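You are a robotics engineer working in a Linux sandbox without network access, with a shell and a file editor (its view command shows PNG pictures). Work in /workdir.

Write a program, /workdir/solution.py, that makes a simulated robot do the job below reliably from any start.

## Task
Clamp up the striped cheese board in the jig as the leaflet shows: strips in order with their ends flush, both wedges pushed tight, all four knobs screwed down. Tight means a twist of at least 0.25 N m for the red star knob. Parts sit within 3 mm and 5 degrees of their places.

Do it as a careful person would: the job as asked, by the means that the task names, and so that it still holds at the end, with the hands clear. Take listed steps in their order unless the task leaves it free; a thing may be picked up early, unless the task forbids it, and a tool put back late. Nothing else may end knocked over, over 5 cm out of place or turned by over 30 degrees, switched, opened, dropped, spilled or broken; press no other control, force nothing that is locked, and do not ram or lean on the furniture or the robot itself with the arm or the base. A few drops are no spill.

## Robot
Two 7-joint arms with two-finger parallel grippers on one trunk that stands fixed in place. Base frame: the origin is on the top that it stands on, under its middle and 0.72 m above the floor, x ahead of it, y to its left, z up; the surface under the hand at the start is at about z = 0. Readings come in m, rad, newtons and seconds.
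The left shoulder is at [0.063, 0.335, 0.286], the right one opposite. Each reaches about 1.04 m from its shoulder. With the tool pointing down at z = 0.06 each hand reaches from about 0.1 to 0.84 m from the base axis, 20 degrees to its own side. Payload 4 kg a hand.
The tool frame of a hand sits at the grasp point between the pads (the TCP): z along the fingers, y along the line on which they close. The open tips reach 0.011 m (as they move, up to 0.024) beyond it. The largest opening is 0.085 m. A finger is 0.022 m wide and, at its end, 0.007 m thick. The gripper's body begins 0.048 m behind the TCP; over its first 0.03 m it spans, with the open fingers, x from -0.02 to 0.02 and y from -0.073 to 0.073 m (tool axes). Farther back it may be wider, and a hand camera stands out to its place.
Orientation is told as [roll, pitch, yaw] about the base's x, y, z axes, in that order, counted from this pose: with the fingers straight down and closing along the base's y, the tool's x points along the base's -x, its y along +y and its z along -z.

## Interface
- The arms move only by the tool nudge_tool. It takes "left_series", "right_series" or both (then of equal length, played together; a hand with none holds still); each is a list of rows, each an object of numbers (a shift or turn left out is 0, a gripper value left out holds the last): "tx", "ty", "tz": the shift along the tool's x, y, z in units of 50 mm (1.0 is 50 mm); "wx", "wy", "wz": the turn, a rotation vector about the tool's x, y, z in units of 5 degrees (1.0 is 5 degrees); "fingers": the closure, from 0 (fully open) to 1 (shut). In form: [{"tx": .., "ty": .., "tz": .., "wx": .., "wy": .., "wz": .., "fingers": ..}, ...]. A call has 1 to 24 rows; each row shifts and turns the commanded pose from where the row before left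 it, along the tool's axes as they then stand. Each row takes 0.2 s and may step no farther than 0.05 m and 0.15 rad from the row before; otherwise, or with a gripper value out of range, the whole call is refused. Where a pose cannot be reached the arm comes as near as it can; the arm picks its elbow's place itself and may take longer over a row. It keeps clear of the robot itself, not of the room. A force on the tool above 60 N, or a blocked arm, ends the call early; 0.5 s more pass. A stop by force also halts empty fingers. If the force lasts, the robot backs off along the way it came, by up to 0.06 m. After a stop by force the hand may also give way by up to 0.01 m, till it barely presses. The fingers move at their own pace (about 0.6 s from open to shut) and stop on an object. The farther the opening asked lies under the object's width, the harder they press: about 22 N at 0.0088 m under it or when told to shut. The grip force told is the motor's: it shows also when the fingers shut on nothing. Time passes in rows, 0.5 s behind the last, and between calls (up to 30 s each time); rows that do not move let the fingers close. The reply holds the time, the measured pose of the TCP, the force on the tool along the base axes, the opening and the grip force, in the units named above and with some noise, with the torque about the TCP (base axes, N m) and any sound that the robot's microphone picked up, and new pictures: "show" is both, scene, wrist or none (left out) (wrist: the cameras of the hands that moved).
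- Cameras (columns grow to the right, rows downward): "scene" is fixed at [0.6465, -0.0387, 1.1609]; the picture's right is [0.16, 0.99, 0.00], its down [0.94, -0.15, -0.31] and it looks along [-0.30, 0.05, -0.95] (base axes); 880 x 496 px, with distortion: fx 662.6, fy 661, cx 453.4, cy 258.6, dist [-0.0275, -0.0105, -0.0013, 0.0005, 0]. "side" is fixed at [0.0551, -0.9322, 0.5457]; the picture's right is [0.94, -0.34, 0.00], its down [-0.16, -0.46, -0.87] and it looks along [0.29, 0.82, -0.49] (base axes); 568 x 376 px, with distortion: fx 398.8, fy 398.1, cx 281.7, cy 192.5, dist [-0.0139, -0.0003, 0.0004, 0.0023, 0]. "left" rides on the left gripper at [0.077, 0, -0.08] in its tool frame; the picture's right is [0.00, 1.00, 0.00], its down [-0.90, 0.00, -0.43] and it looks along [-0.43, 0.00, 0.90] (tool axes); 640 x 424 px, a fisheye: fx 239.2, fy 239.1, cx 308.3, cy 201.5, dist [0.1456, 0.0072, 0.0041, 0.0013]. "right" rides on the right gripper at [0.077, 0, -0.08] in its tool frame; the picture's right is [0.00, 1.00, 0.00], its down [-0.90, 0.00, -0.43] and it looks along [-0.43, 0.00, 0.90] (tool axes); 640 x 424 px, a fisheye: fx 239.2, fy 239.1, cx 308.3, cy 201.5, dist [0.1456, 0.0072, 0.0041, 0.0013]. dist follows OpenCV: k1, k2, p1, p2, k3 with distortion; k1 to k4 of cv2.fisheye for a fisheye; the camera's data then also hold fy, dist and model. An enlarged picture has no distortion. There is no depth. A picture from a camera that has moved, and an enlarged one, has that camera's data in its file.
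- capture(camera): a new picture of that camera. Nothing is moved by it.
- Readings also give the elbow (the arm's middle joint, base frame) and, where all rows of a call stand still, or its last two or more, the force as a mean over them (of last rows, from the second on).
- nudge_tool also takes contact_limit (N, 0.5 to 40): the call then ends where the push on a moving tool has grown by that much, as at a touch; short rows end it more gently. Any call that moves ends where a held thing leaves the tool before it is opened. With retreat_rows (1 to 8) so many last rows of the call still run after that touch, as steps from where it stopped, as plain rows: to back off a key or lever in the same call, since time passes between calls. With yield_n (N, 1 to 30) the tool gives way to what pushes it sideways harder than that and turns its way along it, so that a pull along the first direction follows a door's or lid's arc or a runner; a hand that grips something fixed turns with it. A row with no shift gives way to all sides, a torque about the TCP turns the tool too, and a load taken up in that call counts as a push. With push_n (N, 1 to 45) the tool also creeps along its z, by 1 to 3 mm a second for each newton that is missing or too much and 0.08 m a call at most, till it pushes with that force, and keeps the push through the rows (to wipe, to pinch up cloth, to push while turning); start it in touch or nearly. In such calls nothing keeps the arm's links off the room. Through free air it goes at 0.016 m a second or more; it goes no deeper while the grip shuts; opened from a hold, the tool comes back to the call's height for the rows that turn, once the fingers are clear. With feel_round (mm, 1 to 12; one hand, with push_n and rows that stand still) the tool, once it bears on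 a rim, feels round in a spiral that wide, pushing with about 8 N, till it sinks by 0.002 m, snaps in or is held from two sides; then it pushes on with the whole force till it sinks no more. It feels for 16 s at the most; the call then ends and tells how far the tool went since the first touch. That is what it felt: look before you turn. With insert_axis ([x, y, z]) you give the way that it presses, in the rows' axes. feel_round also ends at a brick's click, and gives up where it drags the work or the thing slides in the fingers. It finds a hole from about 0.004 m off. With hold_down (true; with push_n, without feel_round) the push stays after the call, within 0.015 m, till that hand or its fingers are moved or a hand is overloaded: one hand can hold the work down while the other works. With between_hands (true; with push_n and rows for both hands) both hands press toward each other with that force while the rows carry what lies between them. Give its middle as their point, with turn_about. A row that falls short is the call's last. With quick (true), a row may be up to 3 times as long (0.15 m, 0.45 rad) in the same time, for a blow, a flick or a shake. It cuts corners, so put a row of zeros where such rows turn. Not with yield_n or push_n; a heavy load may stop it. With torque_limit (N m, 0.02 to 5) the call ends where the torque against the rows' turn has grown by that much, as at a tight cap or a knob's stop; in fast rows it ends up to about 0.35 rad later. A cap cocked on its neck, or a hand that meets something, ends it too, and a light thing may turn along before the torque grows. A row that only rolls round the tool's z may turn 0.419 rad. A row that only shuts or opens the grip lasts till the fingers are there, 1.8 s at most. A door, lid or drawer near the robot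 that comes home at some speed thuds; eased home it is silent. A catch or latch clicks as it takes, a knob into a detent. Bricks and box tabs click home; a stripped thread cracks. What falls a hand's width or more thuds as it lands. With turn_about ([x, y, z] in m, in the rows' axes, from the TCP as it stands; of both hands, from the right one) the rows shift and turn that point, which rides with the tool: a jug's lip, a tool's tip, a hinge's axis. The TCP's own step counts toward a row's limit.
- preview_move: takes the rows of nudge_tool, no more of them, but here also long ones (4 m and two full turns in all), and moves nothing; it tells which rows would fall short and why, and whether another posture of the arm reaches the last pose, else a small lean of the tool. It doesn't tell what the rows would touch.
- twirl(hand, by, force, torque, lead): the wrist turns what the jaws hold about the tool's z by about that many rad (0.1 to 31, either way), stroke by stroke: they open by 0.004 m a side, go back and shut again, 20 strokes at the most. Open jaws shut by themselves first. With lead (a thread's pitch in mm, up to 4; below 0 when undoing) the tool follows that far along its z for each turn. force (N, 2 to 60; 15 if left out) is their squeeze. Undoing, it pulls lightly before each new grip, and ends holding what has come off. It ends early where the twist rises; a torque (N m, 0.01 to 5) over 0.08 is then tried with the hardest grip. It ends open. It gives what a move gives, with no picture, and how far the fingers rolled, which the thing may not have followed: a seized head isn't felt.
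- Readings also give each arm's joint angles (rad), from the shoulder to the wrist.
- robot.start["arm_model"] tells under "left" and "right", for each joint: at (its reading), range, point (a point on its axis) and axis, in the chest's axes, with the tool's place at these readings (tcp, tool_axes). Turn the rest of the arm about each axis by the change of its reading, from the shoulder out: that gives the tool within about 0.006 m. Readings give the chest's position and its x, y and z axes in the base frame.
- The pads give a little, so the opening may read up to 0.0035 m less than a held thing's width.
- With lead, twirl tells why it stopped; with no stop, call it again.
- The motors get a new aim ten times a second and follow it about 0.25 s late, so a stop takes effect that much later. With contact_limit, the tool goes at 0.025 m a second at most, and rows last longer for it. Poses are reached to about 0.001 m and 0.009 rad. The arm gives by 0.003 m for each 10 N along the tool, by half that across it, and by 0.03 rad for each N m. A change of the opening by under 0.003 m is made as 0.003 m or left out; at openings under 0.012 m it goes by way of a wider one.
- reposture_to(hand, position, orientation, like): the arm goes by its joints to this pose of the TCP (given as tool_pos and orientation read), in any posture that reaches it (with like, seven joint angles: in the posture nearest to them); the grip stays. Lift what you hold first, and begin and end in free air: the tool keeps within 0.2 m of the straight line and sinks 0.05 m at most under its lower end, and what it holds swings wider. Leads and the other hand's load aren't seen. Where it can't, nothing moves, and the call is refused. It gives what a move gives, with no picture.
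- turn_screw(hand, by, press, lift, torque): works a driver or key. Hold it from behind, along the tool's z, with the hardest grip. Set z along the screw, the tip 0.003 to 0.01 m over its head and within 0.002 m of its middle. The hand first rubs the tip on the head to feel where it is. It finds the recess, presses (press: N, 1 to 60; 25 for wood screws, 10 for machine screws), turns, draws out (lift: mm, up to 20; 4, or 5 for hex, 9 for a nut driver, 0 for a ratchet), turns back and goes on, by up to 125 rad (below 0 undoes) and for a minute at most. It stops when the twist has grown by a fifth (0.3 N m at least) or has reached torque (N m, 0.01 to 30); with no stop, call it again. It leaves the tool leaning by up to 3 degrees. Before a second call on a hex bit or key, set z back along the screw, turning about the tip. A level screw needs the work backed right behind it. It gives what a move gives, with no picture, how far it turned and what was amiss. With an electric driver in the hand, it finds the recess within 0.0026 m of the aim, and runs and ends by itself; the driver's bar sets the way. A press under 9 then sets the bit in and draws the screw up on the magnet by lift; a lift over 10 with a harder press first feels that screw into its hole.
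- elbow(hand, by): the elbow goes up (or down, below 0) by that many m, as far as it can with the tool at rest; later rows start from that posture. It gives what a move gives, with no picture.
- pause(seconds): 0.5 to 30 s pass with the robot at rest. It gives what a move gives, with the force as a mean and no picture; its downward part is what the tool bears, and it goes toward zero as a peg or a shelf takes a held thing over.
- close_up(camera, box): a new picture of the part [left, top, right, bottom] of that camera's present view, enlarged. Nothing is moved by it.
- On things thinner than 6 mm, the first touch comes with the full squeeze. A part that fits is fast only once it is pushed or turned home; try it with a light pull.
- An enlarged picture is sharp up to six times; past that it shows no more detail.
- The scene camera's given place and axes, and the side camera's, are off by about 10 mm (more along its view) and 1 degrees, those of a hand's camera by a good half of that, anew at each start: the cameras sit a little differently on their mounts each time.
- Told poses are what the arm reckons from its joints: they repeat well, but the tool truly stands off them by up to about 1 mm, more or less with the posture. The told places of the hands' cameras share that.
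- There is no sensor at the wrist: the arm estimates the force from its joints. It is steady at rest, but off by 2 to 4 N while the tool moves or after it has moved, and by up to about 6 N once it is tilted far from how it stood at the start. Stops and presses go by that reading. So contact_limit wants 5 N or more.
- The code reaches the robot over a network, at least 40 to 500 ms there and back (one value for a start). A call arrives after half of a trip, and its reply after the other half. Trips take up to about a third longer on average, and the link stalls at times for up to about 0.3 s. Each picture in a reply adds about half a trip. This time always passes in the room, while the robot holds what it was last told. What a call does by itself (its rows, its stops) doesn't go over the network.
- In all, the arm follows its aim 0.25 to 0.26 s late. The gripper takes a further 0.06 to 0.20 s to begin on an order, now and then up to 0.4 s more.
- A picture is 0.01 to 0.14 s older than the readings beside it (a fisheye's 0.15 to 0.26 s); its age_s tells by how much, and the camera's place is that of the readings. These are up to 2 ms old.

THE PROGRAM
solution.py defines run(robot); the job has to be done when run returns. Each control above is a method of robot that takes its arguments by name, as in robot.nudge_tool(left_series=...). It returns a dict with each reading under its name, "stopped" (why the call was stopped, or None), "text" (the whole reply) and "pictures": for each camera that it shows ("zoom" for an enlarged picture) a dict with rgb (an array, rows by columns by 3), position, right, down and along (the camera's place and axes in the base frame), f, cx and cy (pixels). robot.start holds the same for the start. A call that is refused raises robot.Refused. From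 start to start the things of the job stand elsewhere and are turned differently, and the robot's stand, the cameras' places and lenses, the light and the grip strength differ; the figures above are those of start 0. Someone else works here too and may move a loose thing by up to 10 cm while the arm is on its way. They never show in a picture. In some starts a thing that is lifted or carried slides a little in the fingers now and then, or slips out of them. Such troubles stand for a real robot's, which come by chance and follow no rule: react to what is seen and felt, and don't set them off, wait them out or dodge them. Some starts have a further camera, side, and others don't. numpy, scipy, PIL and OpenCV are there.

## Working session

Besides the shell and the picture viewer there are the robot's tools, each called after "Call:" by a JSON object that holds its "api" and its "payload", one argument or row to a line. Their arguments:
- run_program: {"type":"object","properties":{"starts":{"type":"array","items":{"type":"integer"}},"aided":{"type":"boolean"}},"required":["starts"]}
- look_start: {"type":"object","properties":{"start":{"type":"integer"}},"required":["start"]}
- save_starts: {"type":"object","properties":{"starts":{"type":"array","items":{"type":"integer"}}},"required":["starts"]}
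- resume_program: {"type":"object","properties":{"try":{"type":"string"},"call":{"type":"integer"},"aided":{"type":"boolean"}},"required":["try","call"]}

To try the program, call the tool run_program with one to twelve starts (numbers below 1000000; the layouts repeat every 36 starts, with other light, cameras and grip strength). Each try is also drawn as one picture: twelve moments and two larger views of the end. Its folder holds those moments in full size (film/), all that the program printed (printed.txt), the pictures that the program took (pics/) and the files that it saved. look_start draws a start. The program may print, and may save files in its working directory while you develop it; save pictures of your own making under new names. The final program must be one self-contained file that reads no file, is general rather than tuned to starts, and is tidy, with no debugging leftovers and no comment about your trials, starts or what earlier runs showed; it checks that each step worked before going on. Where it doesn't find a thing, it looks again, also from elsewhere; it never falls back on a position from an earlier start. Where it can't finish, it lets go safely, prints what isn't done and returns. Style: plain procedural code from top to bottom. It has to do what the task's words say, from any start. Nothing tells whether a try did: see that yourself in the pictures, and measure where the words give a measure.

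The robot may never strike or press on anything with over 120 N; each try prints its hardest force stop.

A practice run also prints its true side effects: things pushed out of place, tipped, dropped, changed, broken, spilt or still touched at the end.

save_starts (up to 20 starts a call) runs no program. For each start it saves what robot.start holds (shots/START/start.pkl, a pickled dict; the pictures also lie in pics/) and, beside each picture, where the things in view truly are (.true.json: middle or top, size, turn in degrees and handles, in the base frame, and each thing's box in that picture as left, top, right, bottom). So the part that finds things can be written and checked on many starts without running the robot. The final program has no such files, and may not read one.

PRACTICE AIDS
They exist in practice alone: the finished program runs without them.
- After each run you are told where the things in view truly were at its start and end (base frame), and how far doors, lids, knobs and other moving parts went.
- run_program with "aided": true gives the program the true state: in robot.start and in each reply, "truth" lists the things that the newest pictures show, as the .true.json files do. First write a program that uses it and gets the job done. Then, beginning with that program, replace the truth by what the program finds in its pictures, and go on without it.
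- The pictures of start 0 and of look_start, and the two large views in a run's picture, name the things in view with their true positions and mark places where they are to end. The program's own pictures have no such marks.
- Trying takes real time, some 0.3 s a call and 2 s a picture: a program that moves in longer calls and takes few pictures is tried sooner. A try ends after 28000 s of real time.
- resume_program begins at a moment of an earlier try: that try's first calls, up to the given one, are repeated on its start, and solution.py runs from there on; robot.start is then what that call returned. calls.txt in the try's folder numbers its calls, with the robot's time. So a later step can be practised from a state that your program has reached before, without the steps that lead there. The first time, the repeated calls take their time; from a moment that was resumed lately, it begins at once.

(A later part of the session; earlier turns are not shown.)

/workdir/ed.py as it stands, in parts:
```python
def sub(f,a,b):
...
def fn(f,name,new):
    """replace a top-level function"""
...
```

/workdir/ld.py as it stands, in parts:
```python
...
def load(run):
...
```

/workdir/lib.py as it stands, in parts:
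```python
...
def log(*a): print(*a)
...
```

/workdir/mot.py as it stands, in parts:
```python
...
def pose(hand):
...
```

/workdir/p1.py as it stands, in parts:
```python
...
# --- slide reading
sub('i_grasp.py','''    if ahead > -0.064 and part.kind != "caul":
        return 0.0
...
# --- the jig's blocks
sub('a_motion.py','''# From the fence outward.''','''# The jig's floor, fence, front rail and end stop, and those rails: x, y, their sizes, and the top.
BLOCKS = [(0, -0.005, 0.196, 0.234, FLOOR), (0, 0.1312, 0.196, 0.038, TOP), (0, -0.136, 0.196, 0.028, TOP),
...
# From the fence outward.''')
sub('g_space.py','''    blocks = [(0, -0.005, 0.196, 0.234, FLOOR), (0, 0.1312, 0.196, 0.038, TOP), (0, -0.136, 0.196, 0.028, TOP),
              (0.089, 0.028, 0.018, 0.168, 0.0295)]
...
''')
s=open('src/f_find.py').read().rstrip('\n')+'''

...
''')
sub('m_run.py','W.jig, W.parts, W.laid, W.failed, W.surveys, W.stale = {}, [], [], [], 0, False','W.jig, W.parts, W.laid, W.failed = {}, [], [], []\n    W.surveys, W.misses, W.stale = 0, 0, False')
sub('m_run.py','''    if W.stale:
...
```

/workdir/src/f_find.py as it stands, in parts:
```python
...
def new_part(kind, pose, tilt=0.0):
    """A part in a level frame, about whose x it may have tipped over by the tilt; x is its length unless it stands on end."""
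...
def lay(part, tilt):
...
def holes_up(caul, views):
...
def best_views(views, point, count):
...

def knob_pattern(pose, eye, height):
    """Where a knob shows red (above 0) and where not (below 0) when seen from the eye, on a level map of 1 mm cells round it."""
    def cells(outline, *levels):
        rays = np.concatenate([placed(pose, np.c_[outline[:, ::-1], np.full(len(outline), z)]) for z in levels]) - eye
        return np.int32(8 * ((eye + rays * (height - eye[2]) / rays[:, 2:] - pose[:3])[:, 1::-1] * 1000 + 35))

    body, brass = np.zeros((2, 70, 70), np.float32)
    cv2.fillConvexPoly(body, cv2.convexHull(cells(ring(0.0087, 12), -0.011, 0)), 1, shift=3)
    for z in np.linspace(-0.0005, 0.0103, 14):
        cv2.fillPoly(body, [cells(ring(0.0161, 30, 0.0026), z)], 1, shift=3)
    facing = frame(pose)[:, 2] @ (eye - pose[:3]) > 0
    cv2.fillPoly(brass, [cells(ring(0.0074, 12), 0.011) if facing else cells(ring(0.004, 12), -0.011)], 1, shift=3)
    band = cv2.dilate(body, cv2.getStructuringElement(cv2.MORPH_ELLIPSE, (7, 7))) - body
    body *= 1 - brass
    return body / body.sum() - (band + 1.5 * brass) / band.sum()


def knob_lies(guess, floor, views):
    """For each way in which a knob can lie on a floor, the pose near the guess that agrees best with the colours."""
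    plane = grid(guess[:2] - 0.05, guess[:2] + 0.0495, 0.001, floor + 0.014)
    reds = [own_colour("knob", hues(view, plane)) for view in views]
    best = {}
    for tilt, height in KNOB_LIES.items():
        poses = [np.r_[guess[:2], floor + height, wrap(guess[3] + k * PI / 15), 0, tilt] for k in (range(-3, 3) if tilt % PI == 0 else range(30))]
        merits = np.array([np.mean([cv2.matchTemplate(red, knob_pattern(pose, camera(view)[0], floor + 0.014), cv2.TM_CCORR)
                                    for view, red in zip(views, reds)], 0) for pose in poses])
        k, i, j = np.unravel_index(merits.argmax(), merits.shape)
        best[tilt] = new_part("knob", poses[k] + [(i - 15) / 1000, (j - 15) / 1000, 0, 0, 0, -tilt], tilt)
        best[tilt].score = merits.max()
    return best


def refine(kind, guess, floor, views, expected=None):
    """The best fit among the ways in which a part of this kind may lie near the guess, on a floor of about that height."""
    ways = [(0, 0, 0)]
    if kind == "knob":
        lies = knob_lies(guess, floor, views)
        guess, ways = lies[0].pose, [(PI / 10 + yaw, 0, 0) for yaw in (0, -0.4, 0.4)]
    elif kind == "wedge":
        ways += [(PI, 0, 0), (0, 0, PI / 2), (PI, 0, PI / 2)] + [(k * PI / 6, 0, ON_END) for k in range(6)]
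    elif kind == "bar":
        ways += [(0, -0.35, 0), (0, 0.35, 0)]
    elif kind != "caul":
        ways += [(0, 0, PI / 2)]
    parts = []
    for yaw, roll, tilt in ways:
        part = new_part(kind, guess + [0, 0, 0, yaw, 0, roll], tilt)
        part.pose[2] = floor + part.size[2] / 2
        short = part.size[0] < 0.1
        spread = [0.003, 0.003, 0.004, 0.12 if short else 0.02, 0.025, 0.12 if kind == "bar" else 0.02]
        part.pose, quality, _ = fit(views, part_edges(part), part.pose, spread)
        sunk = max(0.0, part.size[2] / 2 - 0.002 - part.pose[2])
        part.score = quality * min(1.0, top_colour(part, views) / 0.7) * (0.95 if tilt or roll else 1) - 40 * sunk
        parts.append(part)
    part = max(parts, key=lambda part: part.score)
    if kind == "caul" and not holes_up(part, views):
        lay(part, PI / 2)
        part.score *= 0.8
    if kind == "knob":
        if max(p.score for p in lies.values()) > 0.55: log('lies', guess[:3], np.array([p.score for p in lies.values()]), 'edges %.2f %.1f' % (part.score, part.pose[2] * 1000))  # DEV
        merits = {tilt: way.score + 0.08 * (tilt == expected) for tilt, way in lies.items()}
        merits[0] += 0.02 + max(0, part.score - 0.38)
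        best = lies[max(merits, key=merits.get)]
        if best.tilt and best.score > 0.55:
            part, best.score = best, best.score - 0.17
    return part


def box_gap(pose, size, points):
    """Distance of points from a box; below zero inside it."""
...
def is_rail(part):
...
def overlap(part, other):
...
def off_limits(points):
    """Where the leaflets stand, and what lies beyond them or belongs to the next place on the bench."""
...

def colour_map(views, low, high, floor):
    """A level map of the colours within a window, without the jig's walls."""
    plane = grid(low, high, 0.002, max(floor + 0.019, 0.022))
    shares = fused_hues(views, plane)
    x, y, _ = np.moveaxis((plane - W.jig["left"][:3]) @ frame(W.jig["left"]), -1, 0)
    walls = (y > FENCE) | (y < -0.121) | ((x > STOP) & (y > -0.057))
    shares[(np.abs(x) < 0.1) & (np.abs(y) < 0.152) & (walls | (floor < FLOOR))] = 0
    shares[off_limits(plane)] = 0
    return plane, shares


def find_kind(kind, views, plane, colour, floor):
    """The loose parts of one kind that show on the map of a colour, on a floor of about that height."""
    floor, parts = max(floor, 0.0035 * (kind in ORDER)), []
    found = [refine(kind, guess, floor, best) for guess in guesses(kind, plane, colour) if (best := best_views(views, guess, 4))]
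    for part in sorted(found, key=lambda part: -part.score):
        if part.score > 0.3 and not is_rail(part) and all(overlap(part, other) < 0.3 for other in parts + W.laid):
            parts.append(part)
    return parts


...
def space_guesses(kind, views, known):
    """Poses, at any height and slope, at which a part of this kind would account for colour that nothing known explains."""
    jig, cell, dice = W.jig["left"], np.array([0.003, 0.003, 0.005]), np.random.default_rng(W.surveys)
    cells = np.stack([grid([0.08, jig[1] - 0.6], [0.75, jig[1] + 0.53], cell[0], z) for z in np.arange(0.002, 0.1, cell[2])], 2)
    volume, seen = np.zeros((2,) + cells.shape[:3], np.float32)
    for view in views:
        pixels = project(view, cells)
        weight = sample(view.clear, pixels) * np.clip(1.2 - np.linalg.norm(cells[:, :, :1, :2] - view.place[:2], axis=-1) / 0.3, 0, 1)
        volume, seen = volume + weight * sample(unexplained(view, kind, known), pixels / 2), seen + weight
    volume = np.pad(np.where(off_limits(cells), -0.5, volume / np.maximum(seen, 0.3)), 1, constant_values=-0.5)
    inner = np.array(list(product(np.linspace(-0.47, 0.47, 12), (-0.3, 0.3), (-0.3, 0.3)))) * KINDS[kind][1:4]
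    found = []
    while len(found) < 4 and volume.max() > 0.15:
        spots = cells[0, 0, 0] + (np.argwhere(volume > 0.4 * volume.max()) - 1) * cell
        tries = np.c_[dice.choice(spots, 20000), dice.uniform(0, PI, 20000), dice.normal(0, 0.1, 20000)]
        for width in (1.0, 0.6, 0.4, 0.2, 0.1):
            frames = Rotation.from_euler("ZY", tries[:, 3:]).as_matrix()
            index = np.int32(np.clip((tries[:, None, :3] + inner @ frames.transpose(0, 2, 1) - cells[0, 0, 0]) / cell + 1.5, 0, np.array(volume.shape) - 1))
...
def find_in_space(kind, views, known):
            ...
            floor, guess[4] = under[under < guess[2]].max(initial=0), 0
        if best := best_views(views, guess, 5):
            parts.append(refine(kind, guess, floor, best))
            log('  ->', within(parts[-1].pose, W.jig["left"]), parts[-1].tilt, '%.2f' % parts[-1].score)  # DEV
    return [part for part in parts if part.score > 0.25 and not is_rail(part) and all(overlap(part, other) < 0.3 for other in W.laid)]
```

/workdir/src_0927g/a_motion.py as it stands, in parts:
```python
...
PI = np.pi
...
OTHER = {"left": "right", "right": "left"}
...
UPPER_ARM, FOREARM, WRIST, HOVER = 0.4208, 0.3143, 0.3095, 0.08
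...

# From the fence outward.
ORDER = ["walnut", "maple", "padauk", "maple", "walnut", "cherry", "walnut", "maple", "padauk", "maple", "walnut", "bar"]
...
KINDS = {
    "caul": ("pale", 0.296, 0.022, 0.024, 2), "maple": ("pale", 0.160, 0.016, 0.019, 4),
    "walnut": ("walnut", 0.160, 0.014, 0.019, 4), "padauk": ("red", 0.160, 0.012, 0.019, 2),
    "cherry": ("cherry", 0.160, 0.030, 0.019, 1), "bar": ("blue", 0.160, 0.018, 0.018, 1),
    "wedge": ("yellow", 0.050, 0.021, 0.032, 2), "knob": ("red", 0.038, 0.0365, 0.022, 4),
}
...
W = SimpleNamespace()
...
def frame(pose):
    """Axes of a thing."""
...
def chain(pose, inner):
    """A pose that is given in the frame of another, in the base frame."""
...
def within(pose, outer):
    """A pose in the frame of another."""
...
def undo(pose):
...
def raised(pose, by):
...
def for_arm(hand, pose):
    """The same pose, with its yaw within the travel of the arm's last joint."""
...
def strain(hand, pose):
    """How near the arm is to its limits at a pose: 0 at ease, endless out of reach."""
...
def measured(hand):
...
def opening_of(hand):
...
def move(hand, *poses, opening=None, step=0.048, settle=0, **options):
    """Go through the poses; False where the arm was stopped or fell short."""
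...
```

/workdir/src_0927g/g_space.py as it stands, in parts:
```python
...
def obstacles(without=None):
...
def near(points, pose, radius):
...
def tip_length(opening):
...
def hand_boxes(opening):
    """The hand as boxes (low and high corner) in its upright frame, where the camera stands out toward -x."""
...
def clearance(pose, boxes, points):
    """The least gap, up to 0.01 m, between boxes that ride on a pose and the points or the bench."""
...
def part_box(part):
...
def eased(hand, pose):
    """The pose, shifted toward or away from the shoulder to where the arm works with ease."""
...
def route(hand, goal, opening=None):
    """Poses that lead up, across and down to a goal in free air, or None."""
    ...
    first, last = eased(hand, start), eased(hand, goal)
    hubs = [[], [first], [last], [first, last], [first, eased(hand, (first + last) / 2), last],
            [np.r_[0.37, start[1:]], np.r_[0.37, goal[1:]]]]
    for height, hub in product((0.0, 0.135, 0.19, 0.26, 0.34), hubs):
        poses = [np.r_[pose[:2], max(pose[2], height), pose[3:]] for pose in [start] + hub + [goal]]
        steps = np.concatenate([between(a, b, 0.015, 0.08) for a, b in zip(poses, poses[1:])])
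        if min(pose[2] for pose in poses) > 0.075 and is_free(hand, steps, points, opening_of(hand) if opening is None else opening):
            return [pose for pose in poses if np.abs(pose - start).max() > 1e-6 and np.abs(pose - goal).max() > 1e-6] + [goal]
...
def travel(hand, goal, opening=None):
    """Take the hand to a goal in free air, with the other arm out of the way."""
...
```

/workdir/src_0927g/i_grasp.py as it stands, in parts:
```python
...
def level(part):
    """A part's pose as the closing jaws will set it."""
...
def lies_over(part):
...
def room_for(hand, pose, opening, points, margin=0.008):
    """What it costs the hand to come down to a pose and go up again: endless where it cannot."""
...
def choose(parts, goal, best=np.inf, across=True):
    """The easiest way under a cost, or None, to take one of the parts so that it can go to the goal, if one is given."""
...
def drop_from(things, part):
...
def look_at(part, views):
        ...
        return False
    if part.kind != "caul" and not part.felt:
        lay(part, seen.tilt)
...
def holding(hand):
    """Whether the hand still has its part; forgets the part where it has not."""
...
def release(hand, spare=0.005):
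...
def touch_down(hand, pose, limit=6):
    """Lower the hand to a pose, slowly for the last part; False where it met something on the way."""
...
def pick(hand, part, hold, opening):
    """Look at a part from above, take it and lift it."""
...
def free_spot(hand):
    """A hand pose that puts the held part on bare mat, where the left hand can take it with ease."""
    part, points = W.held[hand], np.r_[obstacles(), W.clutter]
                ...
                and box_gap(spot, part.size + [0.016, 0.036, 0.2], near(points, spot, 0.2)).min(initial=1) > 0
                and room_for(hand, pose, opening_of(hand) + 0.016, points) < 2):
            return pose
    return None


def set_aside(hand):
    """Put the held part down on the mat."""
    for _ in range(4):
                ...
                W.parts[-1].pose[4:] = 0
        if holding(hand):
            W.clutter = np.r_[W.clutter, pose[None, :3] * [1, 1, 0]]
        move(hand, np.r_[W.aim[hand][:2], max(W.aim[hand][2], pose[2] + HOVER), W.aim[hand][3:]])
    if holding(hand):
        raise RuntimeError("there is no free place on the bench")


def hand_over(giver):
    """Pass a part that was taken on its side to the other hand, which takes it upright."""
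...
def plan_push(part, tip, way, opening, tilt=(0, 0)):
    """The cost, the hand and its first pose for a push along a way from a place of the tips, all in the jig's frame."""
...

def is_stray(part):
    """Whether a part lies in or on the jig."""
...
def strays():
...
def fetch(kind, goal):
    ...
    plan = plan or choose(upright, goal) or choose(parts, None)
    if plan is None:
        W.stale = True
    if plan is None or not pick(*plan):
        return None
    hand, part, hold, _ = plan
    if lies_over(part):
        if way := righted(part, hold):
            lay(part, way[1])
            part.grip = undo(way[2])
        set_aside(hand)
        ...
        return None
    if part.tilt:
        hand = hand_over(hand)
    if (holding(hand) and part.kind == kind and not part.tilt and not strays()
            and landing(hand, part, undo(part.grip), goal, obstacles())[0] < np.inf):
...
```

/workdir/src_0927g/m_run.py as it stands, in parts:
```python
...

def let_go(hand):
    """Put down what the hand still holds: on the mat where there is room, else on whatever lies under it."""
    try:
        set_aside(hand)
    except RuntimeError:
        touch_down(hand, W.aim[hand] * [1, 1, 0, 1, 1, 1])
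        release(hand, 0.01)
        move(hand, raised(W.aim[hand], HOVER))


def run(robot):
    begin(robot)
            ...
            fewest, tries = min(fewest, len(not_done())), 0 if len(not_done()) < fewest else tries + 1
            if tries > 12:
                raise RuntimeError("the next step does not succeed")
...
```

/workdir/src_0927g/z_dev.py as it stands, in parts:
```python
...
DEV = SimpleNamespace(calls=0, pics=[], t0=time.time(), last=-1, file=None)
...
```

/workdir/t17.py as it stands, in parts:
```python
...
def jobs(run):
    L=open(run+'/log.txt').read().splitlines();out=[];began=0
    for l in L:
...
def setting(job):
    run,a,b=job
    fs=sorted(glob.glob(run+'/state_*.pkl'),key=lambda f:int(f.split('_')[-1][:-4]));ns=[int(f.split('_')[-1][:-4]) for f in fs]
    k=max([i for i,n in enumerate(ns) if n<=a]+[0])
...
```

View /workdir/v/a.png

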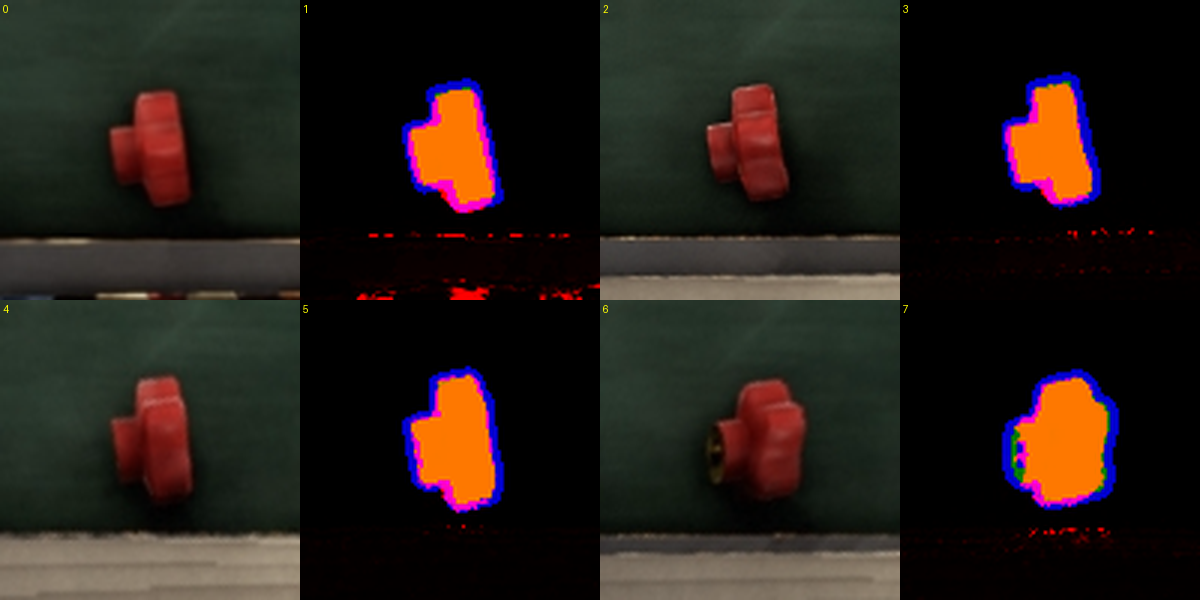

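```bash
cd /workdir; grep -l "knobs.pkl" *.py; for f in $(grep -l "knobs.pkl" *.py); do echo "--- $f"; cat $f; done; ls -la knobs.pkl
```

```text
fake.py
--- fake.py
"""Dry run of the planning on the true layouts, with a perfect arm and no pictures."""
from lib import *
import lib
G=vars(lib)
exec(open('old/tab.py').read().replace('array(','np.array(').replace('np.np.','np.'))
OUT=[]
def fmove(hand,*poses,opening=None,step=0.048,settle=0,**o):
    if opening is not None: W.read[hand+'_gripper_width']=opening if opening>0 else W.expect.get(hand,0)
    for p in poses:
        W.t+=0.2*len(between(W.aim[hand],p,step,0.145));W.aim[hand]=np.array(p)
    W.t+=0.8
    return True
def fpick(hand,part,hold,opening):
    W.expect[hand]=grip_width(part,hold);r=opick(hand,part,hold,opening);W.expect[hand]=0;return r
def fstraight(hand): W.aim[hand]=rest_pose(hand);W.t+=4
opick=pick
def flog(*a):
    if a[0]=='plan':
        if float(a[7].split()[1])>4.5 or not a[8]: OUT.append('%s %s at %s hold %s o%.0f %s %s'%(a[1][0],a[2],(a[3][:2]*100).round(),a[5][[0,3,4]].round(2),a[6]*1000,a[7],'' if a[8] else 'RELAY'))
    elif a[0]=='push':
        if float(a[3].split()[1])>4.5: OUT.append('push%d %s %s %s'%(len(W.laid),a[1],a[2] is not None and a[2].round(2),a[3]))
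    elif a[0] in('no route','aside','SURVEY','GIVE UP ON'): OUT.append(' '.join(str(x if not isinstance(x,np.ndarray) else x.round(2)) for x in a))
def fsurvey(): OUT.append('SURVEY');W.stale=False
def fpush(part,tip,way,*a):
    h,c=opush(part,tip,way,*a);return h,c and c-0.0045
opush=push
def fover(g):
    W.expect[OTHER[g]]=W.held[g].size[2];r=oover(g);W.expect[OTHER[g]]=0;OUT.append('handover');return r
oover=hand_over
def fdrive():
    for part in [p for p in W.laid if p.kind=='wedge']:
        before=within(part.pose,W.jig['left']);end=np.sign(before[0])
        push(part,np.r_[before[0]+end*0.042,before[1]-0.004,0.029,0,0,0],np.array([-end*0.024,0,0]),0.0,30,0.003,(end*0.08,0))
G.update(move=fmove,pick=fpick,straighten=fstraight,log=flog,survey=fsurvey,push=fpush,hand_over=fover,drive_wedges=fdrive,measured=lambda h:W.aim[h].copy(),snap=lambda *a:1,
  look_at=lambda p,v:True,look_in_hand=lambda h:1,jig_in=lambda v:W.jig['left'],seen_in_jig=lambda p,v,s:within(p.pose,W.jig['left']),screw=lambda *a:True)
K={}
if os.path.exists('knobs.pkl'): K=pickle.load(open('knobs.pkl','rb'))
for s in eval(sys.argv[1]):
    j=np.r_[TAB[s][1],0,0,0,0];W.jig={h:j for h in OTHER};W.leaflet=chain(j,np.r_[0.196,0,0,0,-np.radians(70),0]);W.furniture=furniture_points()
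    W.parts=[new_part({'pressure':'bar','yellow':'wedge','clamping':'caul'}.get(p.kind,p.kind),p.pose,p.on_side) for p in tparts(s)]
    W.parts+=[new_part('knob',k) for k in K.get(s,[])]
    for kind,v in KINDS.items():
        for n in range(v[4]-sum(p.kind==kind for p in W.parts)):
            W.parts.append(new_part(kind,np.r_[(0.46+0.04*n,j[1]+0.29+0.05*n) if kind=='knob' else (0.33,j[1]+0.2+0.045*len(W.parts)%0.23),v[3]/2,0,0,0]))
    W.laid=[];W.failed=[];W.held={h:None for h in OTHER};W.aim={h:rest_pose(h) for h in OTHER};W.stale=False;W.expect={};W.t=0
    W.read={h+k:0.085 for h in OTHER for k in('_gripper_width','_gripper_force','_contact_force','_ft_torque')}
    W.clutter=np.concatenate([grid([j[0]+x-0.007,j[1]+y],[j[0]+x+0.007,j[1]+y+0.29],0.005,0).reshape(-1,3) for x in(-0.066,0.031) for y in(0.176,-0.466)]+[part_points(p)*[1,1,0] for p in W.parts])
    OUT.clear();t=time.time()
    try:
        for _ in range(24):
            if len(W.laid)<20: next_step()
    except RuntimeError as e: OUT.append('FAIL %s'%e)
    print(s,len(W.laid),'robot %.0f cpu %.0f'%(W.t,time.time()-t),*['\n    '+o for o in OUT[:12]],flush=True)
-rw-r--r-- 1 agent agent 3703 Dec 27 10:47 knobs.pkl
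```

```bash
cd /workdir; cat > t33.py <<'E'
"""knob lies, with and without a neutral gap"""
from t17 import *
from multiprocessing import Pool
import inspect
cv2.setNumThreads(1)
src=open('src/f_find.py').read();src=src[src.index('def knob_pattern'):src.index('def knob_lies')]
old=lib.knob_pattern
new=src.replace('(7, 7))) - body','(9, 9))) - cv2.dilate(body, cv2.getStructuringElement(cv2.MORPH_ELLIPSE, (3, 3)))')
G=dict(vars(lib));exec(new,G);new=G['knob_pattern']
def after(job):
    run,a,b=job
    fs=sorted(glob.glob(run+'/state_*.pkl'),key=lambda f:int(f.split('_')[-1][:-4]))
    line=[l for l in open(run+'/log.txt') if l.startswith('%d '%b) and ' stock ' in l][0]
    return line
def one(job):
    line=after(job);V=setting(job)
    spots=[np.array(eval('['+m+']')) for m in re.findall(r"'knob', array\(\[([^\]]*)\]",line)]
    if job[1]==0:
        vars(W)['parts']=pickle.load(open(sorted(glob.glob(job[0]+'/state_*.pkl'),key=lambda f:int(f.split('_')[-1][:-4]))[0],'rb'))['parts'];spots=[p.pose for p in W.parts if p.kind=='knob']
    if job[0].endswith('112') and job[2] in(1815,1853,1891): spots.append(np.r_[0.172,-0.003,0.011,0,0,0])
    for g in spots:
        out=[]
        for f in (old,new):
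            lib.knob_pattern=f;L=knob_lies(g*[1,1,1,1,0,0],0 if g[2]<0.02 else g[2]-0.013,best_views(V,g,4));out.append(np.array([p.score for p in L.values()]).round(2))
        print(job[0][5:],job[2],g[:3],*out,flush=True)
J=[]
for r in sorted(glob.glob('runs/03[3-9]_*')+glob.glob('runs/040_*')):
    if not(os.path.exists(r+'/d.pkl') and glob.glob(r+'/state_*')): continue
    js=jobs(r)
    J+=[j for j in js if j[1] and "'knob'" in after(j)][:(9 if r.endswith('112') else 2)]
    if r[5:8] in('039',) or r.endswith(('44','116')): J+=js[:1]
J+=[j for j in jobs('runs/040_start112') if j[2] in(1815,1853,1891)]
print(len(J));Pool(2).map(one,J,1)
E
timeout 550 python t33.py 2>&1 | sort
```

```text
033_start44 63 [0.186 0.382 0.011] [0.48 0.39 0.39 0.4 ] [0.66 0.46 0.43 0.52]
033_start44 63 [0.489 0.219 0.011] [0.61 0.4  0.39 0.38] [0.75 0.48 0.42 0.5 ]
038_start48 733 [0.458 0.62  0.011] [0.34 0.26 0.26 0.59] [0.44 0.31 0.29 0.67]
038_start48 999 [0.471 0.682 0.017] [-0.    0.32  0.69  0.22] [0.03 0.44 0.81 0.3 ]
039_start60 63 [0.451 0.357 0.011] [0.61 0.39 0.4  0.35] [0.76 0.47 0.44 0.48]
039_start60 63 [0.48  0.287 0.011] [0.59 0.38 0.41 0.35] [0.75 0.48 0.45 0.49]
039_start60 63 [0.549 0.357 0.011] [0.61 0.4  0.42 0.41] [0.77 0.48 0.46 0.56]
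039_start60 63 [0.595 0.419 0.011] [0.56 0.38 0.42 0.42] [0.71 0.47 0.46 0.58]
039_start61 63 [0.428 0.26  0.011] [0.72 0.41 0.4  0.39] [0.8  0.5  0.43 0.5 ]
039_start61 63 [0.465 0.397 0.011] [0.73 0.41 0.4  0.39] [0.8  0.51 0.41 0.49]
039_start61 63 [0.477 0.334 0.011] [0.71 0.4  0.39 0.39] [0.78 0.49 0.41 0.5 ]
039_start61 63 [0.622 0.439 0.011] [0.62 0.39 0.42 0.4 ] [0.7  0.46 0.44 0.5 ]
039_start62 63 [0.403 0.251 0.011] [0.53 0.38 0.41 0.35] [0.72 0.49 0.45 0.49]
039_start62 63 [0.477 0.209 0.011] [0.42 0.4  0.41 0.28] [0.64 0.48 0.47 0.41]
039_start62 63 [0.539 0.474 0.011] [0.45 0.41 0.46 0.37] [0.68 0.5  0.49 0.52]
039_start62 63 [0.582 0.284 0.011] [0.58 0.4  0.45 0.29] [0.76 0.5  0.48 0.41]
039_start63 63 [0.353 0.468 0.011] [0.63 0.34 0.37 0.38] [0.72 0.42 0.41 0.48]
039_start63 63 [0.499 0.186 0.011] [0.65 0.38 0.38 0.39] [0.78 0.49 0.41 0.5 ]
039_start63 63 [0.564 0.409 0.011] [0.51 0.35 0.34 0.33] [0.58 0.45 0.38 0.42]
039_start63 63 [0.575 0.311 0.011] [0.58 0.37 0.4  0.29] [0.65 0.45 0.43 0.39]
039_start64 63 [0.469 0.339 0.011] [0.66 0.39 0.4  0.37] [0.77 0.48 0.42 0.48]
039_start64 63 [0.498 0.416 0.011] [0.66 0.4  0.43 0.38] [0.77 0.49 0.45 0.49]
039_start64 63 [0.597 0.278 0.011] [0.58 0.35 0.42 0.29] [0.7  0.44 0.45 0.39]
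039_start64 63 [0.615 0.422 0.011] [0.67 0.45 0.47 0.42] [0.78 0.5  0.48 0.56]
039_start65 55 [0.464 0.826 0.011] [0.68 0.4  0.39 0.37] [0.78 0.49 0.43 0.48]
039_start65 55 [0.471 0.755 0.011] [0.66 0.37 0.38 0.33] [0.77 0.47 0.43 0.45]
039_start65 55 [0.556 0.807 0.011] [0.6  0.41 0.5  0.35] [0.7  0.5  0.54 0.48]
039_start65 55 [0.624 0.901 0.011] [0.65 0.42 0.46 0.54] [0.76 0.5  0.46 0.68]
039_start66 63 [0.512 0.352 0.011] [0.63 0.41 0.4  0.4 ] [0.74 0.5  0.42 0.5 ]
039_start66 63 [0.574 0.374 0.011] [0.73 0.46 0.43 0.41] [0.85 0.52 0.46 0.55]
039_start66 63 [0.635 0.373 0.011] [0.7  0.42 0.43 0.43] [0.81 0.5  0.45 0.55]
039_start66 63 [0.647 0.439 0.011] [0.69 0.46 0.44 0.43] [0.81 0.52 0.46 0.56]
039_start67 63 [0.468 0.258 0.011] [0.68 0.41 0.41 0.35] [0.82 0.49 0.44 0.48]
039_start67 63 [0.483 0.472 0.011] [0.66 0.39 0.36 0.35] [0.74 0.47 0.39 0.46]
039_start67 63 [0.513 0.352 0.011] [0.59 0.4  0.38 0.36] [0.67 0.48 0.4  0.45]
039_start67 63 [0.594 0.403 0.011] [0.56 0.36 0.43 0.37] [0.64 0.45 0.44 0.48]
039_start68 63 [0.464 0.435 0.011] [0.6  0.4  0.39 0.4 ] [0.72 0.47 0.43 0.52]
039_start68 63 [0.478 0.316 0.011] [0.63 0.4  0.41 0.42] [0.75 0.49 0.45 0.53]
039_start68 63 [0.557 0.468 0.011] [0.55 0.42 0.46 0.42] [0.7  0.49 0.48 0.57]
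039_start68 63 [0.631 0.383 0.011] [0.68 0.45 0.42 0.45] [0.76 0.5  0.44 0.58]
039_start69 63 [0.301 0.439 0.017] [0.67 0.39 0.4  0.4 ] [0.8  0.48 0.44 0.51]
039_start69 63 [0.408 0.34  0.011] [0.65 0.37 0.41 0.35] [0.78 0.48 0.44 0.46]
039_start69 63 [0.499 0.372 0.011] [0.69 0.4  0.4  0.38] [0.8  0.5  0.44 0.49]
039_start69 63 [0.579 0.36  0.011] [0.61 0.36 0.43 0.26] [0.72 0.44 0.46 0.38]
039_start70 55 [0.475 0.959 0.011] [0.63 0.41 0.41 0.35] [0.74 0.47 0.46 0.46]
039_start70 55 [0.495 0.687 0.011] [0.63 0.36 0.4  0.31] [0.78 0.48 0.44 0.4 ]
039_start70 55 [0.507 0.798 0.011] [0.56 0.47 0.44 0.42] [0.66 0.55 0.48 0.51]
039_start70 55 [0.531 0.891 0.011] [0.61 0.41 0.5  0.43] [0.74 0.5  0.54 0.55]
039_start71 63 [0.317 0.493 0.011] [0.57 0.41 0.37 0.35] [0.72 0.48 0.42 0.46]
039_start71 63 [0.432 0.427 0.011] [0.71 0.42 0.39 0.36] [0.82 0.5  0.42 0.47]
039_start71 63 [0.447 0.211 0.011] [0.63 0.38 0.42 0.31] [0.79 0.48 0.47 0.44]
039_start71 63 [0.492 0.366 0.011] [0.7  0.39 0.42 0.34] [0.82 0.49 0.45 0.46]
040_start112 1186 [0.449 0.293 0.013] [0.21 0.7  0.53 0.35] [0.33 0.77 0.57 0.42]
040_start112 1234 [0.452 0.304 0.013] [0.14 0.64 0.45 0.31] [0.25 0.72 0.48 0.36]
040_start112 1302 [ 0.222 -0.012  0.017] [0.04 0.32 0.56 0.22] [0.06 0.37 0.76 0.3 ]
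040_start112 1302 [0.453 0.304 0.013] [0.26 0.78 0.51 0.3 ] [0.38 0.82 0.56 0.37]
040_start112 1369 [0.452 0.304 0.013] [0.14 0.67 0.48 0.33] [0.26 0.74 0.53 0.39]
040_start112 1407 [0.452 0.304 0.013] [0.19 0.71 0.47 0.31] [0.32 0.77 0.51 0.36]
040_start112 1445 [ 0.222 -0.012  0.017] [0.04 0.31 0.55 0.22] [0.06 0.36 0.76 0.31]
040_start112 1445 [0.453 0.304 0.013] [0.24 0.77 0.5  0.3 ] [0.36 0.8  0.55 0.37]
040_start112 1493 [0.452 0.304 0.013] [0.15 0.68 0.48 0.32] [0.27 0.74 0.53 0.38]
040_start112 1531 [0.452 0.304 0.013] [0.21 0.74 0.5  0.3 ] [0.33 0.79 0.53 0.37]
040_start112 1569 [ 0.223 -0.013  0.017] [0.03 0.32 0.56 0.22] [0.05 0.37 0.77 0.31]
040_start112 1569 [0.453 0.304 0.013] [0.24 0.73 0.47 0.29] [0.35 0.76 0.51 0.36]
040_start112 1815 [ 0.172 -0.003  0.011] [-0.09  0.3   0.5   0.27] [-0.01  0.36  0.71  0.36]
040_start112 1853 [ 0.172 -0.003  0.011] [-0.06  0.34  0.49  0.28] [-0.01  0.4   0.68  0.37]
040_start112 1891 [ 0.172 -0.003  0.011] [-0.05  0.36  0.49  0.3 ] [0.01 0.42 0.67 0.4 ]
040_start114 745 [0.593 0.406 0.011] [0.5  0.35 0.44 0.57] [0.64 0.47 0.47 0.71]
040_start116 63 [0.185 0.382 0.011] [0.45 0.42 0.42 0.4 ] [0.65 0.48 0.46 0.51]
040_start116 63 [0.488 0.219 0.011] [0.62 0.42 0.41 0.34] [0.79 0.51 0.45 0.47]
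040_start116 63 [0.493 0.392 0.011] [0.68 0.42 0.4  0.36] [0.81 0.51 0.41 0.47]
040_start116 63 [0.554 0.294 0.011] [0.67 0.4  0.43 0.34] [0.8  0.49 0.45 0.46]
29
```

```bash
cd /workdir; python - <<'E'
from ed import *
sub('f_find.py','''    band = cv2.dilate(body, cv2.getStructuringElement(cv2.MORPH_ELLIPSE, (7, 7))) - body
''','''    band = np.subtract(*(cv2.dilate(body, cv2.getStructuringElement(cv2.MORPH_ELLIPSE, (size, size))) for size in (9, 3)))
''')
sub('f_find.py','''        if best.tilt and best.score > 0.55:
            part, best.score = best, best.score - 0.17''','''        if best.tilt and best.score > 0.58:
            part, best.score = best, best.score - 0.22''')
sub('f_find.py','''    elif kind != "caul":
        ways += [(0, 0, PI / 2)]
''','''    elif kind == "caul" and expected is not None:
        ways = [(0, 0, expected)]
    else:
        ways += [(0, 0, PI / 2)]
''')
sub('f_find.py','''    if kind == "caul" and not holes_up(part, views):
        lay(part, PI / 2)
        part.score *= 0.8
''','''    if kind == "caul" and expected is None:
        parts[1].score *= 0.85
        part = parts[0] if holes_up(parts[0], views) else parts[1]
''')
sub('i_grasp.py','''    if part.kind != "caul" and not part.felt:''','''    if not part.felt:''')
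sub('a_motion.py','''# From the fence outward.''','''# How far the bench reaches beyond the jig's middle.
BENCH = (0.395, 0.495)

# From the fence outward.''')
sub('f_find.py','''def colour_map(''','''def off_bench(points):
    return np.any(((points - W.jig["left"][:3]) @ frame(W.jig["left"]))[..., :2] > BENCH, -1)


def is_loose(part, others):
    """Whether a find may be a loose part: on the bench, and neither a rail nor one of the others."""
    return not off_bench(part.pose[:3]) and not is_rail(part) and all(overlap(part, other) < 0.3 for other in others)


def colour_map(''')
sub('f_find.py','''part.score > 0.3 and not is_rail(part) and all(overlap(part, other) < 0.3 for other in parts + W.laid):''','''part.score > 0.3 and is_loose(part, parts + W.laid):''')
sub('f_find.py','''part.score > 0.25 and not is_rail(part) and all(overlap(part, other) < 0.3 for other in W.laid)]''','''part.score > 0.25 and is_loose(part, W.laid)]''')
sub('f_find.py','''volume = np.pad(np.where(off_limits(cells), -0.5,''','''volume = np.pad(np.where(off_limits(cells) | off_bench(cells + [0.015, 0.015, 0]), -0.5,''')
E
timeout 570 python t27.py 040_start108,917 040_start108,1102 040_start113,591 040_start114,598 040_start117,825 040_start117,1035 040_start117,1349 2>&1 | grep -v knob | cut -c1-150
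```

```text
space caul [ 0.047 -0.012  0.053  1.557  0.08   0.   ] 0.24
space caul [ 0.052 -0.014  0.018  1.566  0.08   0.   ] 0.17
space caul [0.046 0.011 0.092 1.571 0.003 0.   ] 0.12
space caul [ 0.367  0.32   0.082  1.578 -0.015  0.   ] 0.07
  -> [ 0.049 -0.009  0.056  1.567  0.049  0.019] 1.5707963267948966 0.48
  -> [ 0.052 -0.013  0.02   1.565  0.082 -0.05 ] 1.5707963267948966 0.22
  -> [ 0.04   0.011  0.087  1.571  0.034 -0.043] 0 0.21
  -> [ 0.37   0.32   0.084  1.576 -0.012 -0.004] 1.5707963267948966 0.06
040_start108,917 14 37s lack []
    caul [0.398 0.011 0.057 1.569 0.066 0.019] 1.5707963267948966 0.48
space caul [ 0.048 -0.013  0.048  1.552  0.131  0.   ] 0.25
space caul [ 0.054 -0.039  0.013  1.524  0.024  0.   ] 0.09
space caul [ 0.044 -0.01   0.086  1.532  0.014  0.   ] 0.09
space caul [ 0.369  0.349  0.088  1.549 -0.034  0.   ] 0.03
  -> [ 0.048 -0.009  0.056  1.563  0.063  0.022] 1.5707963267948966 0.45
  -> [ 0.052 -0.041  0.012  1.532  0.042  0.002] 0 0.16
  -> [ 0.047 -0.008  0.08   1.565  0.03   0.04 ] 0 0.23
040_start108,1102 14 37s lack []
    caul [0.216 0.018 0.011 1.527 0.    0.027] 1.5707963267948966 0.45
    caul [0.397 0.011 0.056 1.565 0.066 0.022] 1.5707963267948966 0.45
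space caul [0.372 0.34  0.088 1.588 0.001 0.   ] 0.35
space caul [ 0.02  -0.011  0.046  1.541  0.101  0.   ] 0.24
space caul [0.02  0.005 0.078 1.556 0.101 0.   ] 0.15
space caul [ 0.024 -0.014  0.012  1.539  0.039  0.   ] 0.09
  -> [ 0.376  0.339  0.085  1.575 -0.008 -0.001] 1.5707963267948966 0.18
  -> [ 0.021 -0.005  0.057  1.545  0.057  0.014] 0 0.61
  -> [ 0.023  0.004  0.073  1.545  0.068 -0.031] 0 0.30
  -> [ 0.021 -0.016  0.024  1.546  0.01  -0.009] 0 0.19
040_start113,591 14 39s lack []
    caul [0.37  0.016 0.057 1.547 0.064 0.014] 0 0.61
space caul [ 0.03  -0.107  0.065  1.272 -0.183  0.   ] 0.29
space caul [ 0.03  -0.11   0.027  1.281 -0.148  0.   ] 0.19
space caul [ 0.371 -0.456  0.07   1.575  0.002  0.   ] 0.16
space caul [ 0.067  0.007  0.007  1.374 -0.002  0.   ] 0.00
  -> [ 0.031 -0.104  0.061  1.288 -0.223  0.033] 1.5707963267948966 0.45
  -> [ 0.028 -0.107  0.03   1.292 -0.127  0.008] 0 0.24
  -> [ 0.369 -0.455  0.066  1.569 -0.003 -0.015] 1.5707963267948966 0.20
040_start114,598 14 37s lack []
    caul [ 0.381 -0.085  0.06   1.291 -0.262  0.033] 1.5707963267948966 0.45
space caul [ 0.037 -0.086  0.059  1.35   0.016  0.   ] 0.27
space caul [ 0.365  0.364  0.087  1.595 -0.015  0.   ] 0.22
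space caul [ 0.042 -0.088  0.023  1.349  0.008  0.   ] 0.15
space caul [ 0.044 -0.067  0.092  1.33  -0.     0.   ] 0.13
  -> [ 0.04  -0.081  0.062  1.353  0.005  0.007] 0 0.54
  -> [ 0.369  0.364  0.088  1.584 -0.027  0.013] 1.5707963267948966 0.08
  -> [ 0.041 -0.09   0.031  1.351  0.012 -0.04 ] 0 0.20
  -> [ 0.043 -0.064  0.086  1.355 -0.011 -0.012] 0 0.25
040_start117,825 14 37s lack []
    caul [ 0.387 -0.061  0.062  1.353  0.     0.007] 0 0.54
space caul [ 0.04  -0.086  0.051  1.584  0.175  0.   ] 0.28
space caul [0.054 0.011 0.082 1.534 0.053 0.   ] 0.20
space caul [ 0.054 -0.065  0.012  1.448  0.009  0.   ] 0.19
space caul [ 0.062 -0.012  0.048  1.621  0.063  0.   ] 0.16
  -> [ 0.038 -0.084  0.059  1.56   0.169  0.01 ] 0 0.30
  -> [ 0.061  0.008  0.081  1.571 -0.009 -0.002] 0 0.29
  -> [ 0.053 -0.063  0.013  1.453  0.015 -0.002] 1.5707963267948966 0.12
  -> [ 0.063 -0.008  0.055  1.591  0.064 -0.024] 0 0.22
040_start117,1035 14 39s lack []
    caul [ 0.386 -0.063  0.059  1.56   0.169  0.01 ] 0 0.30
    caul [ 0.408  0.029  0.083  1.571 -0.038 -0.002] 0 0.29
space caul [-0.03  -0.043  0.063  2.431  0.176  0.   ] 0.30
space caul [-0.024 -0.048  0.025  2.39   0.13   0.   ] 0.19
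space caul [ 0.062  0.01   0.065  1.61  -0.159  0.   ] 0.15
space caul [ 0.078 -0.014  0.012  1.528  0.001  0.   ] 0.08
  -> [-0.031 -0.045  0.062  2.401  0.204 -0.079] 0 0.32
  -> [-0.023 -0.046  0.029  2.395  0.159 -0.003] 0 0.20
  -> [ 0.062  0.007  0.075  1.597 -0.104  0.016] 0 0.32
  -> [ 0.084 -0.015  0.013  1.518 -0.003  0.004] 0 0.14
040_start117,1349 14 39s lack []
    caul [ 0.317 -0.024  0.065  2.401  0.214 -0.079] 0 0.32
    caul [ 0.409  0.028  0.074  1.597 -0.112  0.016] 0 0.32
```

```bash
cd /workdir; python - <<'E'
from ed import *
# routes
fn('g_space.py','is_free','''
def is_free(hand, poses, points, opening, margin):
    """Whether the hand, with what it holds, can pass through these poses while its fingers go to an opening."""
    half, held = max(opening, opening_of(hand)) / 2 + 0.008, W.held[hand]
    boxes = np.r_[hand_boxes(opening), [[[-0.011, -half, -tip_length(min(opening, opening_of(hand)))], [0.011, half, 0.0]]]]
    for pose in poses:
        around = near(points, pose, 0.3)
        if strain(hand, pose) == np.inf or clearance(pose, boxes, around) < margin:
            return False
        if held and clearance(chain(pose, held.grip), part_box(held), around) < margin:
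            return False
    return True
''')
sub('g_space.py','''[first, eased(hand, (first + last) / 2), last],
            [np.r_[0.37, start[1:]], np.r_[0.37, goal[1:]]]]
    for height, hub in product((0.0, 0.135, 0.19, 0.26, 0.34), hubs):''','''[first, eased(hand, (first + last) / 2), last]]
    hubs += [[np.r_[0.37, start[1] + a, start[2:]], np.r_[0.37, goal[1] + b, goal[2:]]]
             for a, b in ((0, 0), (-0.03, 0), (0.03, 0), (0, -0.03), (0, 0.03))]
    for margin, height, hub in product((0.006, 0.002), (0.0, 0.135, 0.19, 0.26, 0.34), hubs):''')
sub('g_space.py','opening_of(hand) if opening is None else opening):','opening_of(hand) if opening is None else opening, margin):')
# space finds
sub('f_find.py','''        if best := best_views(views, guess, 5):
            parts.append(refine(kind, guess, floor, best))
''','''        if best := best_views(views, guess, 5):
            slopes = (0, -0.1, 0.1) if KINDS[kind][1] > 0.1 else (0,)
            first = max((refine(kind, guess + [0, 0, 0, 0, slope, 0], floor, best) for slope in slopes), key=lambda part: part.score)
            second = refine(kind, level(first), first.pose[2] - first.size[2] / 2, best)
            parts.append(max(first, second, key=lambda part: part.score))
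''')
# setting aside
sub('i_grasp.py','''                and room_for(hand, pose, opening_of(hand) + 0.016, points) < 2):
            return pose''','''                and room_for(hand, pose, opening_of(hand) + 0.016, points) < 2
                and (not lies_over(part) or choose([new_part(part.kind, spot, part.tilt)], None, 5.8))):
            return pose''')
sub('i_grasp.py','''    """A hand pose that puts the held part on bare mat, where the left hand can take it with ease."""''','''    """A hand pose that puts the held part on bare mat, where it can be taken with ease, and tipped up if it lies over."""''')
sub('i_grasp.py','''    """Put the held part down on the mat."""''','''    """Put down what the hand holds: on the mat where there is room, else on whatever lies under it."""''')
sub('i_grasp.py','''    if holding(hand):
        raise RuntimeError("there is no free place on the bench")
''','''    if holding(hand):
        touch_down(hand, W.aim[hand] * [1, 1, 0, 1, 1, 1])
        W.parts.append(release(hand, 0.01))
        move(hand, raised(W.aim[hand], HOVER))
        W.stale = True
''')
sub('m_run.py','''def let_go(hand):
    """Put down what the hand still holds: on the mat where there is room, else on whatever lies under it."""
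    try:
        set_aside(hand)
    except RuntimeError:
        touch_down(hand, W.aim[hand] * [1, 1, 0, 1, 1, 1])
        release(hand, 0.01)
        move(hand, raised(W.aim[hand], HOVER))


''','')
sub('m_run.py','        let_go(hand)\n','        set_aside(hand)\n')
sub('m_run.py','tries > 12','tries > 15')
# dragging
sub('i_grasp.py','''def is_stray(part):''','''def drag(part, way):
    """Draw a part along a way in the jig's frame, with the shut fingertips pressed on its top; False where no hand gets there."""
    top = within(raised(part.pose, part.size[2] / 2 + 0.007), W.jig["left"])[:3]
    cost, hand, start = min((plan_push(part, np.r_[top, yaw, 0, 0], way, 0.0) for yaw in (0, PI / 2)), key=lambda plan: plan[0])
    log('drag', hand, start, way, cost)  # DEV
    if hand is None:
        return False
    first = for_arm(hand, chain(W.jig[hand], start))
    if travel(hand, raised(first, HOVER), opening=0.0) and move(hand, raised(first, 0.01)) and not touch_down(hand, raised(first, -0.022)):
        log('on top', within(measured(hand), W.jig[hand]) * 1000, W.read[hand + '_contact_force'])  # DEV
        move(hand, W.aim[hand] + np.r_[frame(W.jig[hand]) @ way, 0, 0, 0], step=0.002, push_n=8)
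        W.aim[hand] = measured(hand)
        log('dragged', within(measured(hand), W.jig[hand]) * 1000, W.read[hand + '_contact_force'])  # DEV
    W.failed.append((hand, first))
    move(hand, raised(W.aim[hand], HOVER))
    return True


def drag_out(part):
    """Draw a part that the fingers cannot get round to where they can."""
    others = obstacles(part)
    others = near(others[others[:, 2] > part.pose[2] - part.size[2] / 2 + 0.004], part.pose, 0.25)
    for distance, angle in product((0.015, 0.025, 0.04, 0.06), np.arange(8) * PI / 4):
        way = distance * np.array([np.cos(angle), np.sin(angle), 0])
        poses = [part.pose + np.r_[share * frame(W.jig["left"]) @ way, 0, 0, 0] for share in np.linspace(0.2, 1.2, 6)]
        home, part.pose = part.pose, poses[4]
        good = all(box_gap(pose, part.size + [-0.008, -0.008, 0.1], others).min(initial=1) > 0 for pose in poses) and choose([part], None, 9)
        part.pose = home
        if good and drag(part, way * (1 + 0.004 / distance)):
            return True
    return False


def is_stray(part):''')
sub('i_grasp.py','''    if plan is None:
        W.stale = True
    if plan is None or not pick(*plan):
        return None
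    hand, part, hold, _ = plan
''','''    if plan is None:
        for part in parts:
            if drag_out(part):
                break
        W.stale = True
    if plan is None or not pick(*plan):
        return None
    hand, part, hold, _ = plan
''')
sub('i_grasp.py','''    if part.tilt:
        hand = hand_over(hand)
    if (holding(hand) and part.kind == kind and not part.tilt and not strays()''','''    wanted = part.kind == kind and not (part.tilt and kind == "caul")
    if part.tilt:
        hand = hand_over(hand)
    if (holding(hand) and wanted and part.kind == kind and not part.tilt and not strays()''')
E
cat > t34.py <<'E'
from lib import *
import lib
def at(run,call):
    vars(W).update(pickle.load(open('runs/%s/state_%d.pkl'%(run,call),'rb')));W.read={h+'_gripper_width':0.085 for h in OTHER}
def fdrag(part,way):
    top = within(raised(part.pose, part.size[2] / 2 + 0.007), W.jig["left"])[:3]
    print('drag',way,min((plan_push(part, np.r_[top, yaw, 0, 0], way, 0.0) for yaw in (0, PI / 2)), key=lambda plan: plan[0]));return True
lib.drag=fdrag
for run,call in (('040_start111',526),('040_start109',696)):
    at(run,call);p=strays()[0];t=time.time();print(p.pose,drag_out(p),time.time()-t)
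at('040_start110',776)
for run,call,hold in (('040_start110',829,np.r_[0,0,0.016,0,0,0]),('040_start116',961,np.r_[0,0,0.013,PI/2,0,0])):
    at(run,call);p=[q for q in W.parts if q.kind=='wedge'][0];drop_from(W.parts,p);p.grip=undo(hold);W.held['left']=p;W.aim['left']=raised(for_arm('left',chain(level(p),hold)),0.08);W.read['left_gripper_width']=0.032
    t=time.time();print(free_spot('left'),time.time()-t)
at('040_start115',242)
p=[q for q in W.parts if q.kind=='maple' and q.pose[0]>0.5][0];drop_from(W.parts,p)
p.grip=undo(np.r_[-0.019,0,0.024,0,-0.15,0]);W.held['left']=p;W.aim['left']=np.r_[0.525,-0.224,0.114,-6.248,-0.15,0];W.read={'left_gripper_width':0.016}
t=time.time();print(route('left',np.r_[0.362,-0.01,0.097,-3.142,-0.15,0]),time.time()-t)
E
ls runs/040_start111/state_* | tr '\n' ' '; python t34.py
```

```text
runs/040_start111/state_113.pkl runs/040_start111/state_140.pkl runs/040_start111/state_165.pkl runs/040_start111/state_192.pkl runs/040_start111/state_219.pkl runs/040_start111/state_244.pkl runs/040_start111/state_269.pkl runs/040_start111/state_296.pkl runs/040_start111/state_321.pkl runs/040_start111/state_351.pkl runs/040_start111/state_363.pkl runs/040_start111/state_417.pkl runs/040_start111/state_436.pkl runs/040_start111/state_450.pkl runs/040_start111/state_488.pkl runs/040_start111/state_526.pkl runs/040_start111/state_564.pkl runs/040_start111/state_602.pkl runs/040_start111/state_63.pkl runs/040_start111/state_640.pkl runs/040_start111/state_678.pkl runs/040_start111/state_716.pkl runs/040_start111/state_754.pkl runs/040_start111/state_792.pkl runs/040_start111/state_830.pkl runs/040_start111/state_868.pkl runs/040_start111/state_88.pkl plan right wedge [ 0.429 -0.082  0.028  3.085  0.     0.007] hold [-0.    -0.005  0.016  1.571 -0.45   0.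   ] 0.061 cost 5.99 False
drag [0.019 0.    0.   ] (np.float64(1.372429228838331), 'right', array([ 0.065, -0.103,  0.07 ,  1.571, -0.   ,  0.   ]))
[ 0.414 -0.082  0.028  3.085  0.     0.007] True 0.17735981941223145
plan right wedge [ 0.428 -0.08   0.028  3.324  0.    -0.009] hold [-0.    -0.005  0.016  1.571 -0.45   0.   ] 0.061 cost 5.91 False
drag [0.019 0.    0.   ] (np.float64(1.3760590513333628), 'right', array([ 0.065, -0.098,  0.07 ,  1.571, -0.   ,  0.   ]))
[ 0.413 -0.08   0.028  3.324  0.    -0.009] True 0.16602301597595215Traceback (most recent call last):
  File "/workdir/t34.py", line 11, in <module>
    at('040_start110',776)
    ~~^^^^^^^^^^^^^^^^^^^^
  File "/workdir/t34.py", line 4, in at
    vars(W).update(pickle.load(open('runs/%s/state_%d.pkl'%(run,call),'rb')));W.read={h+'_gripper_width':0.085 for h in OTHER}
                               ~~~~^^^^^^^^^^^^^^^^^^^^^^^^^^^^^^^^^^^^^^^^
FileNotFoundError: [Errno 2] No such file or directory: 'runs/040_start110/state_776.pkl'
```

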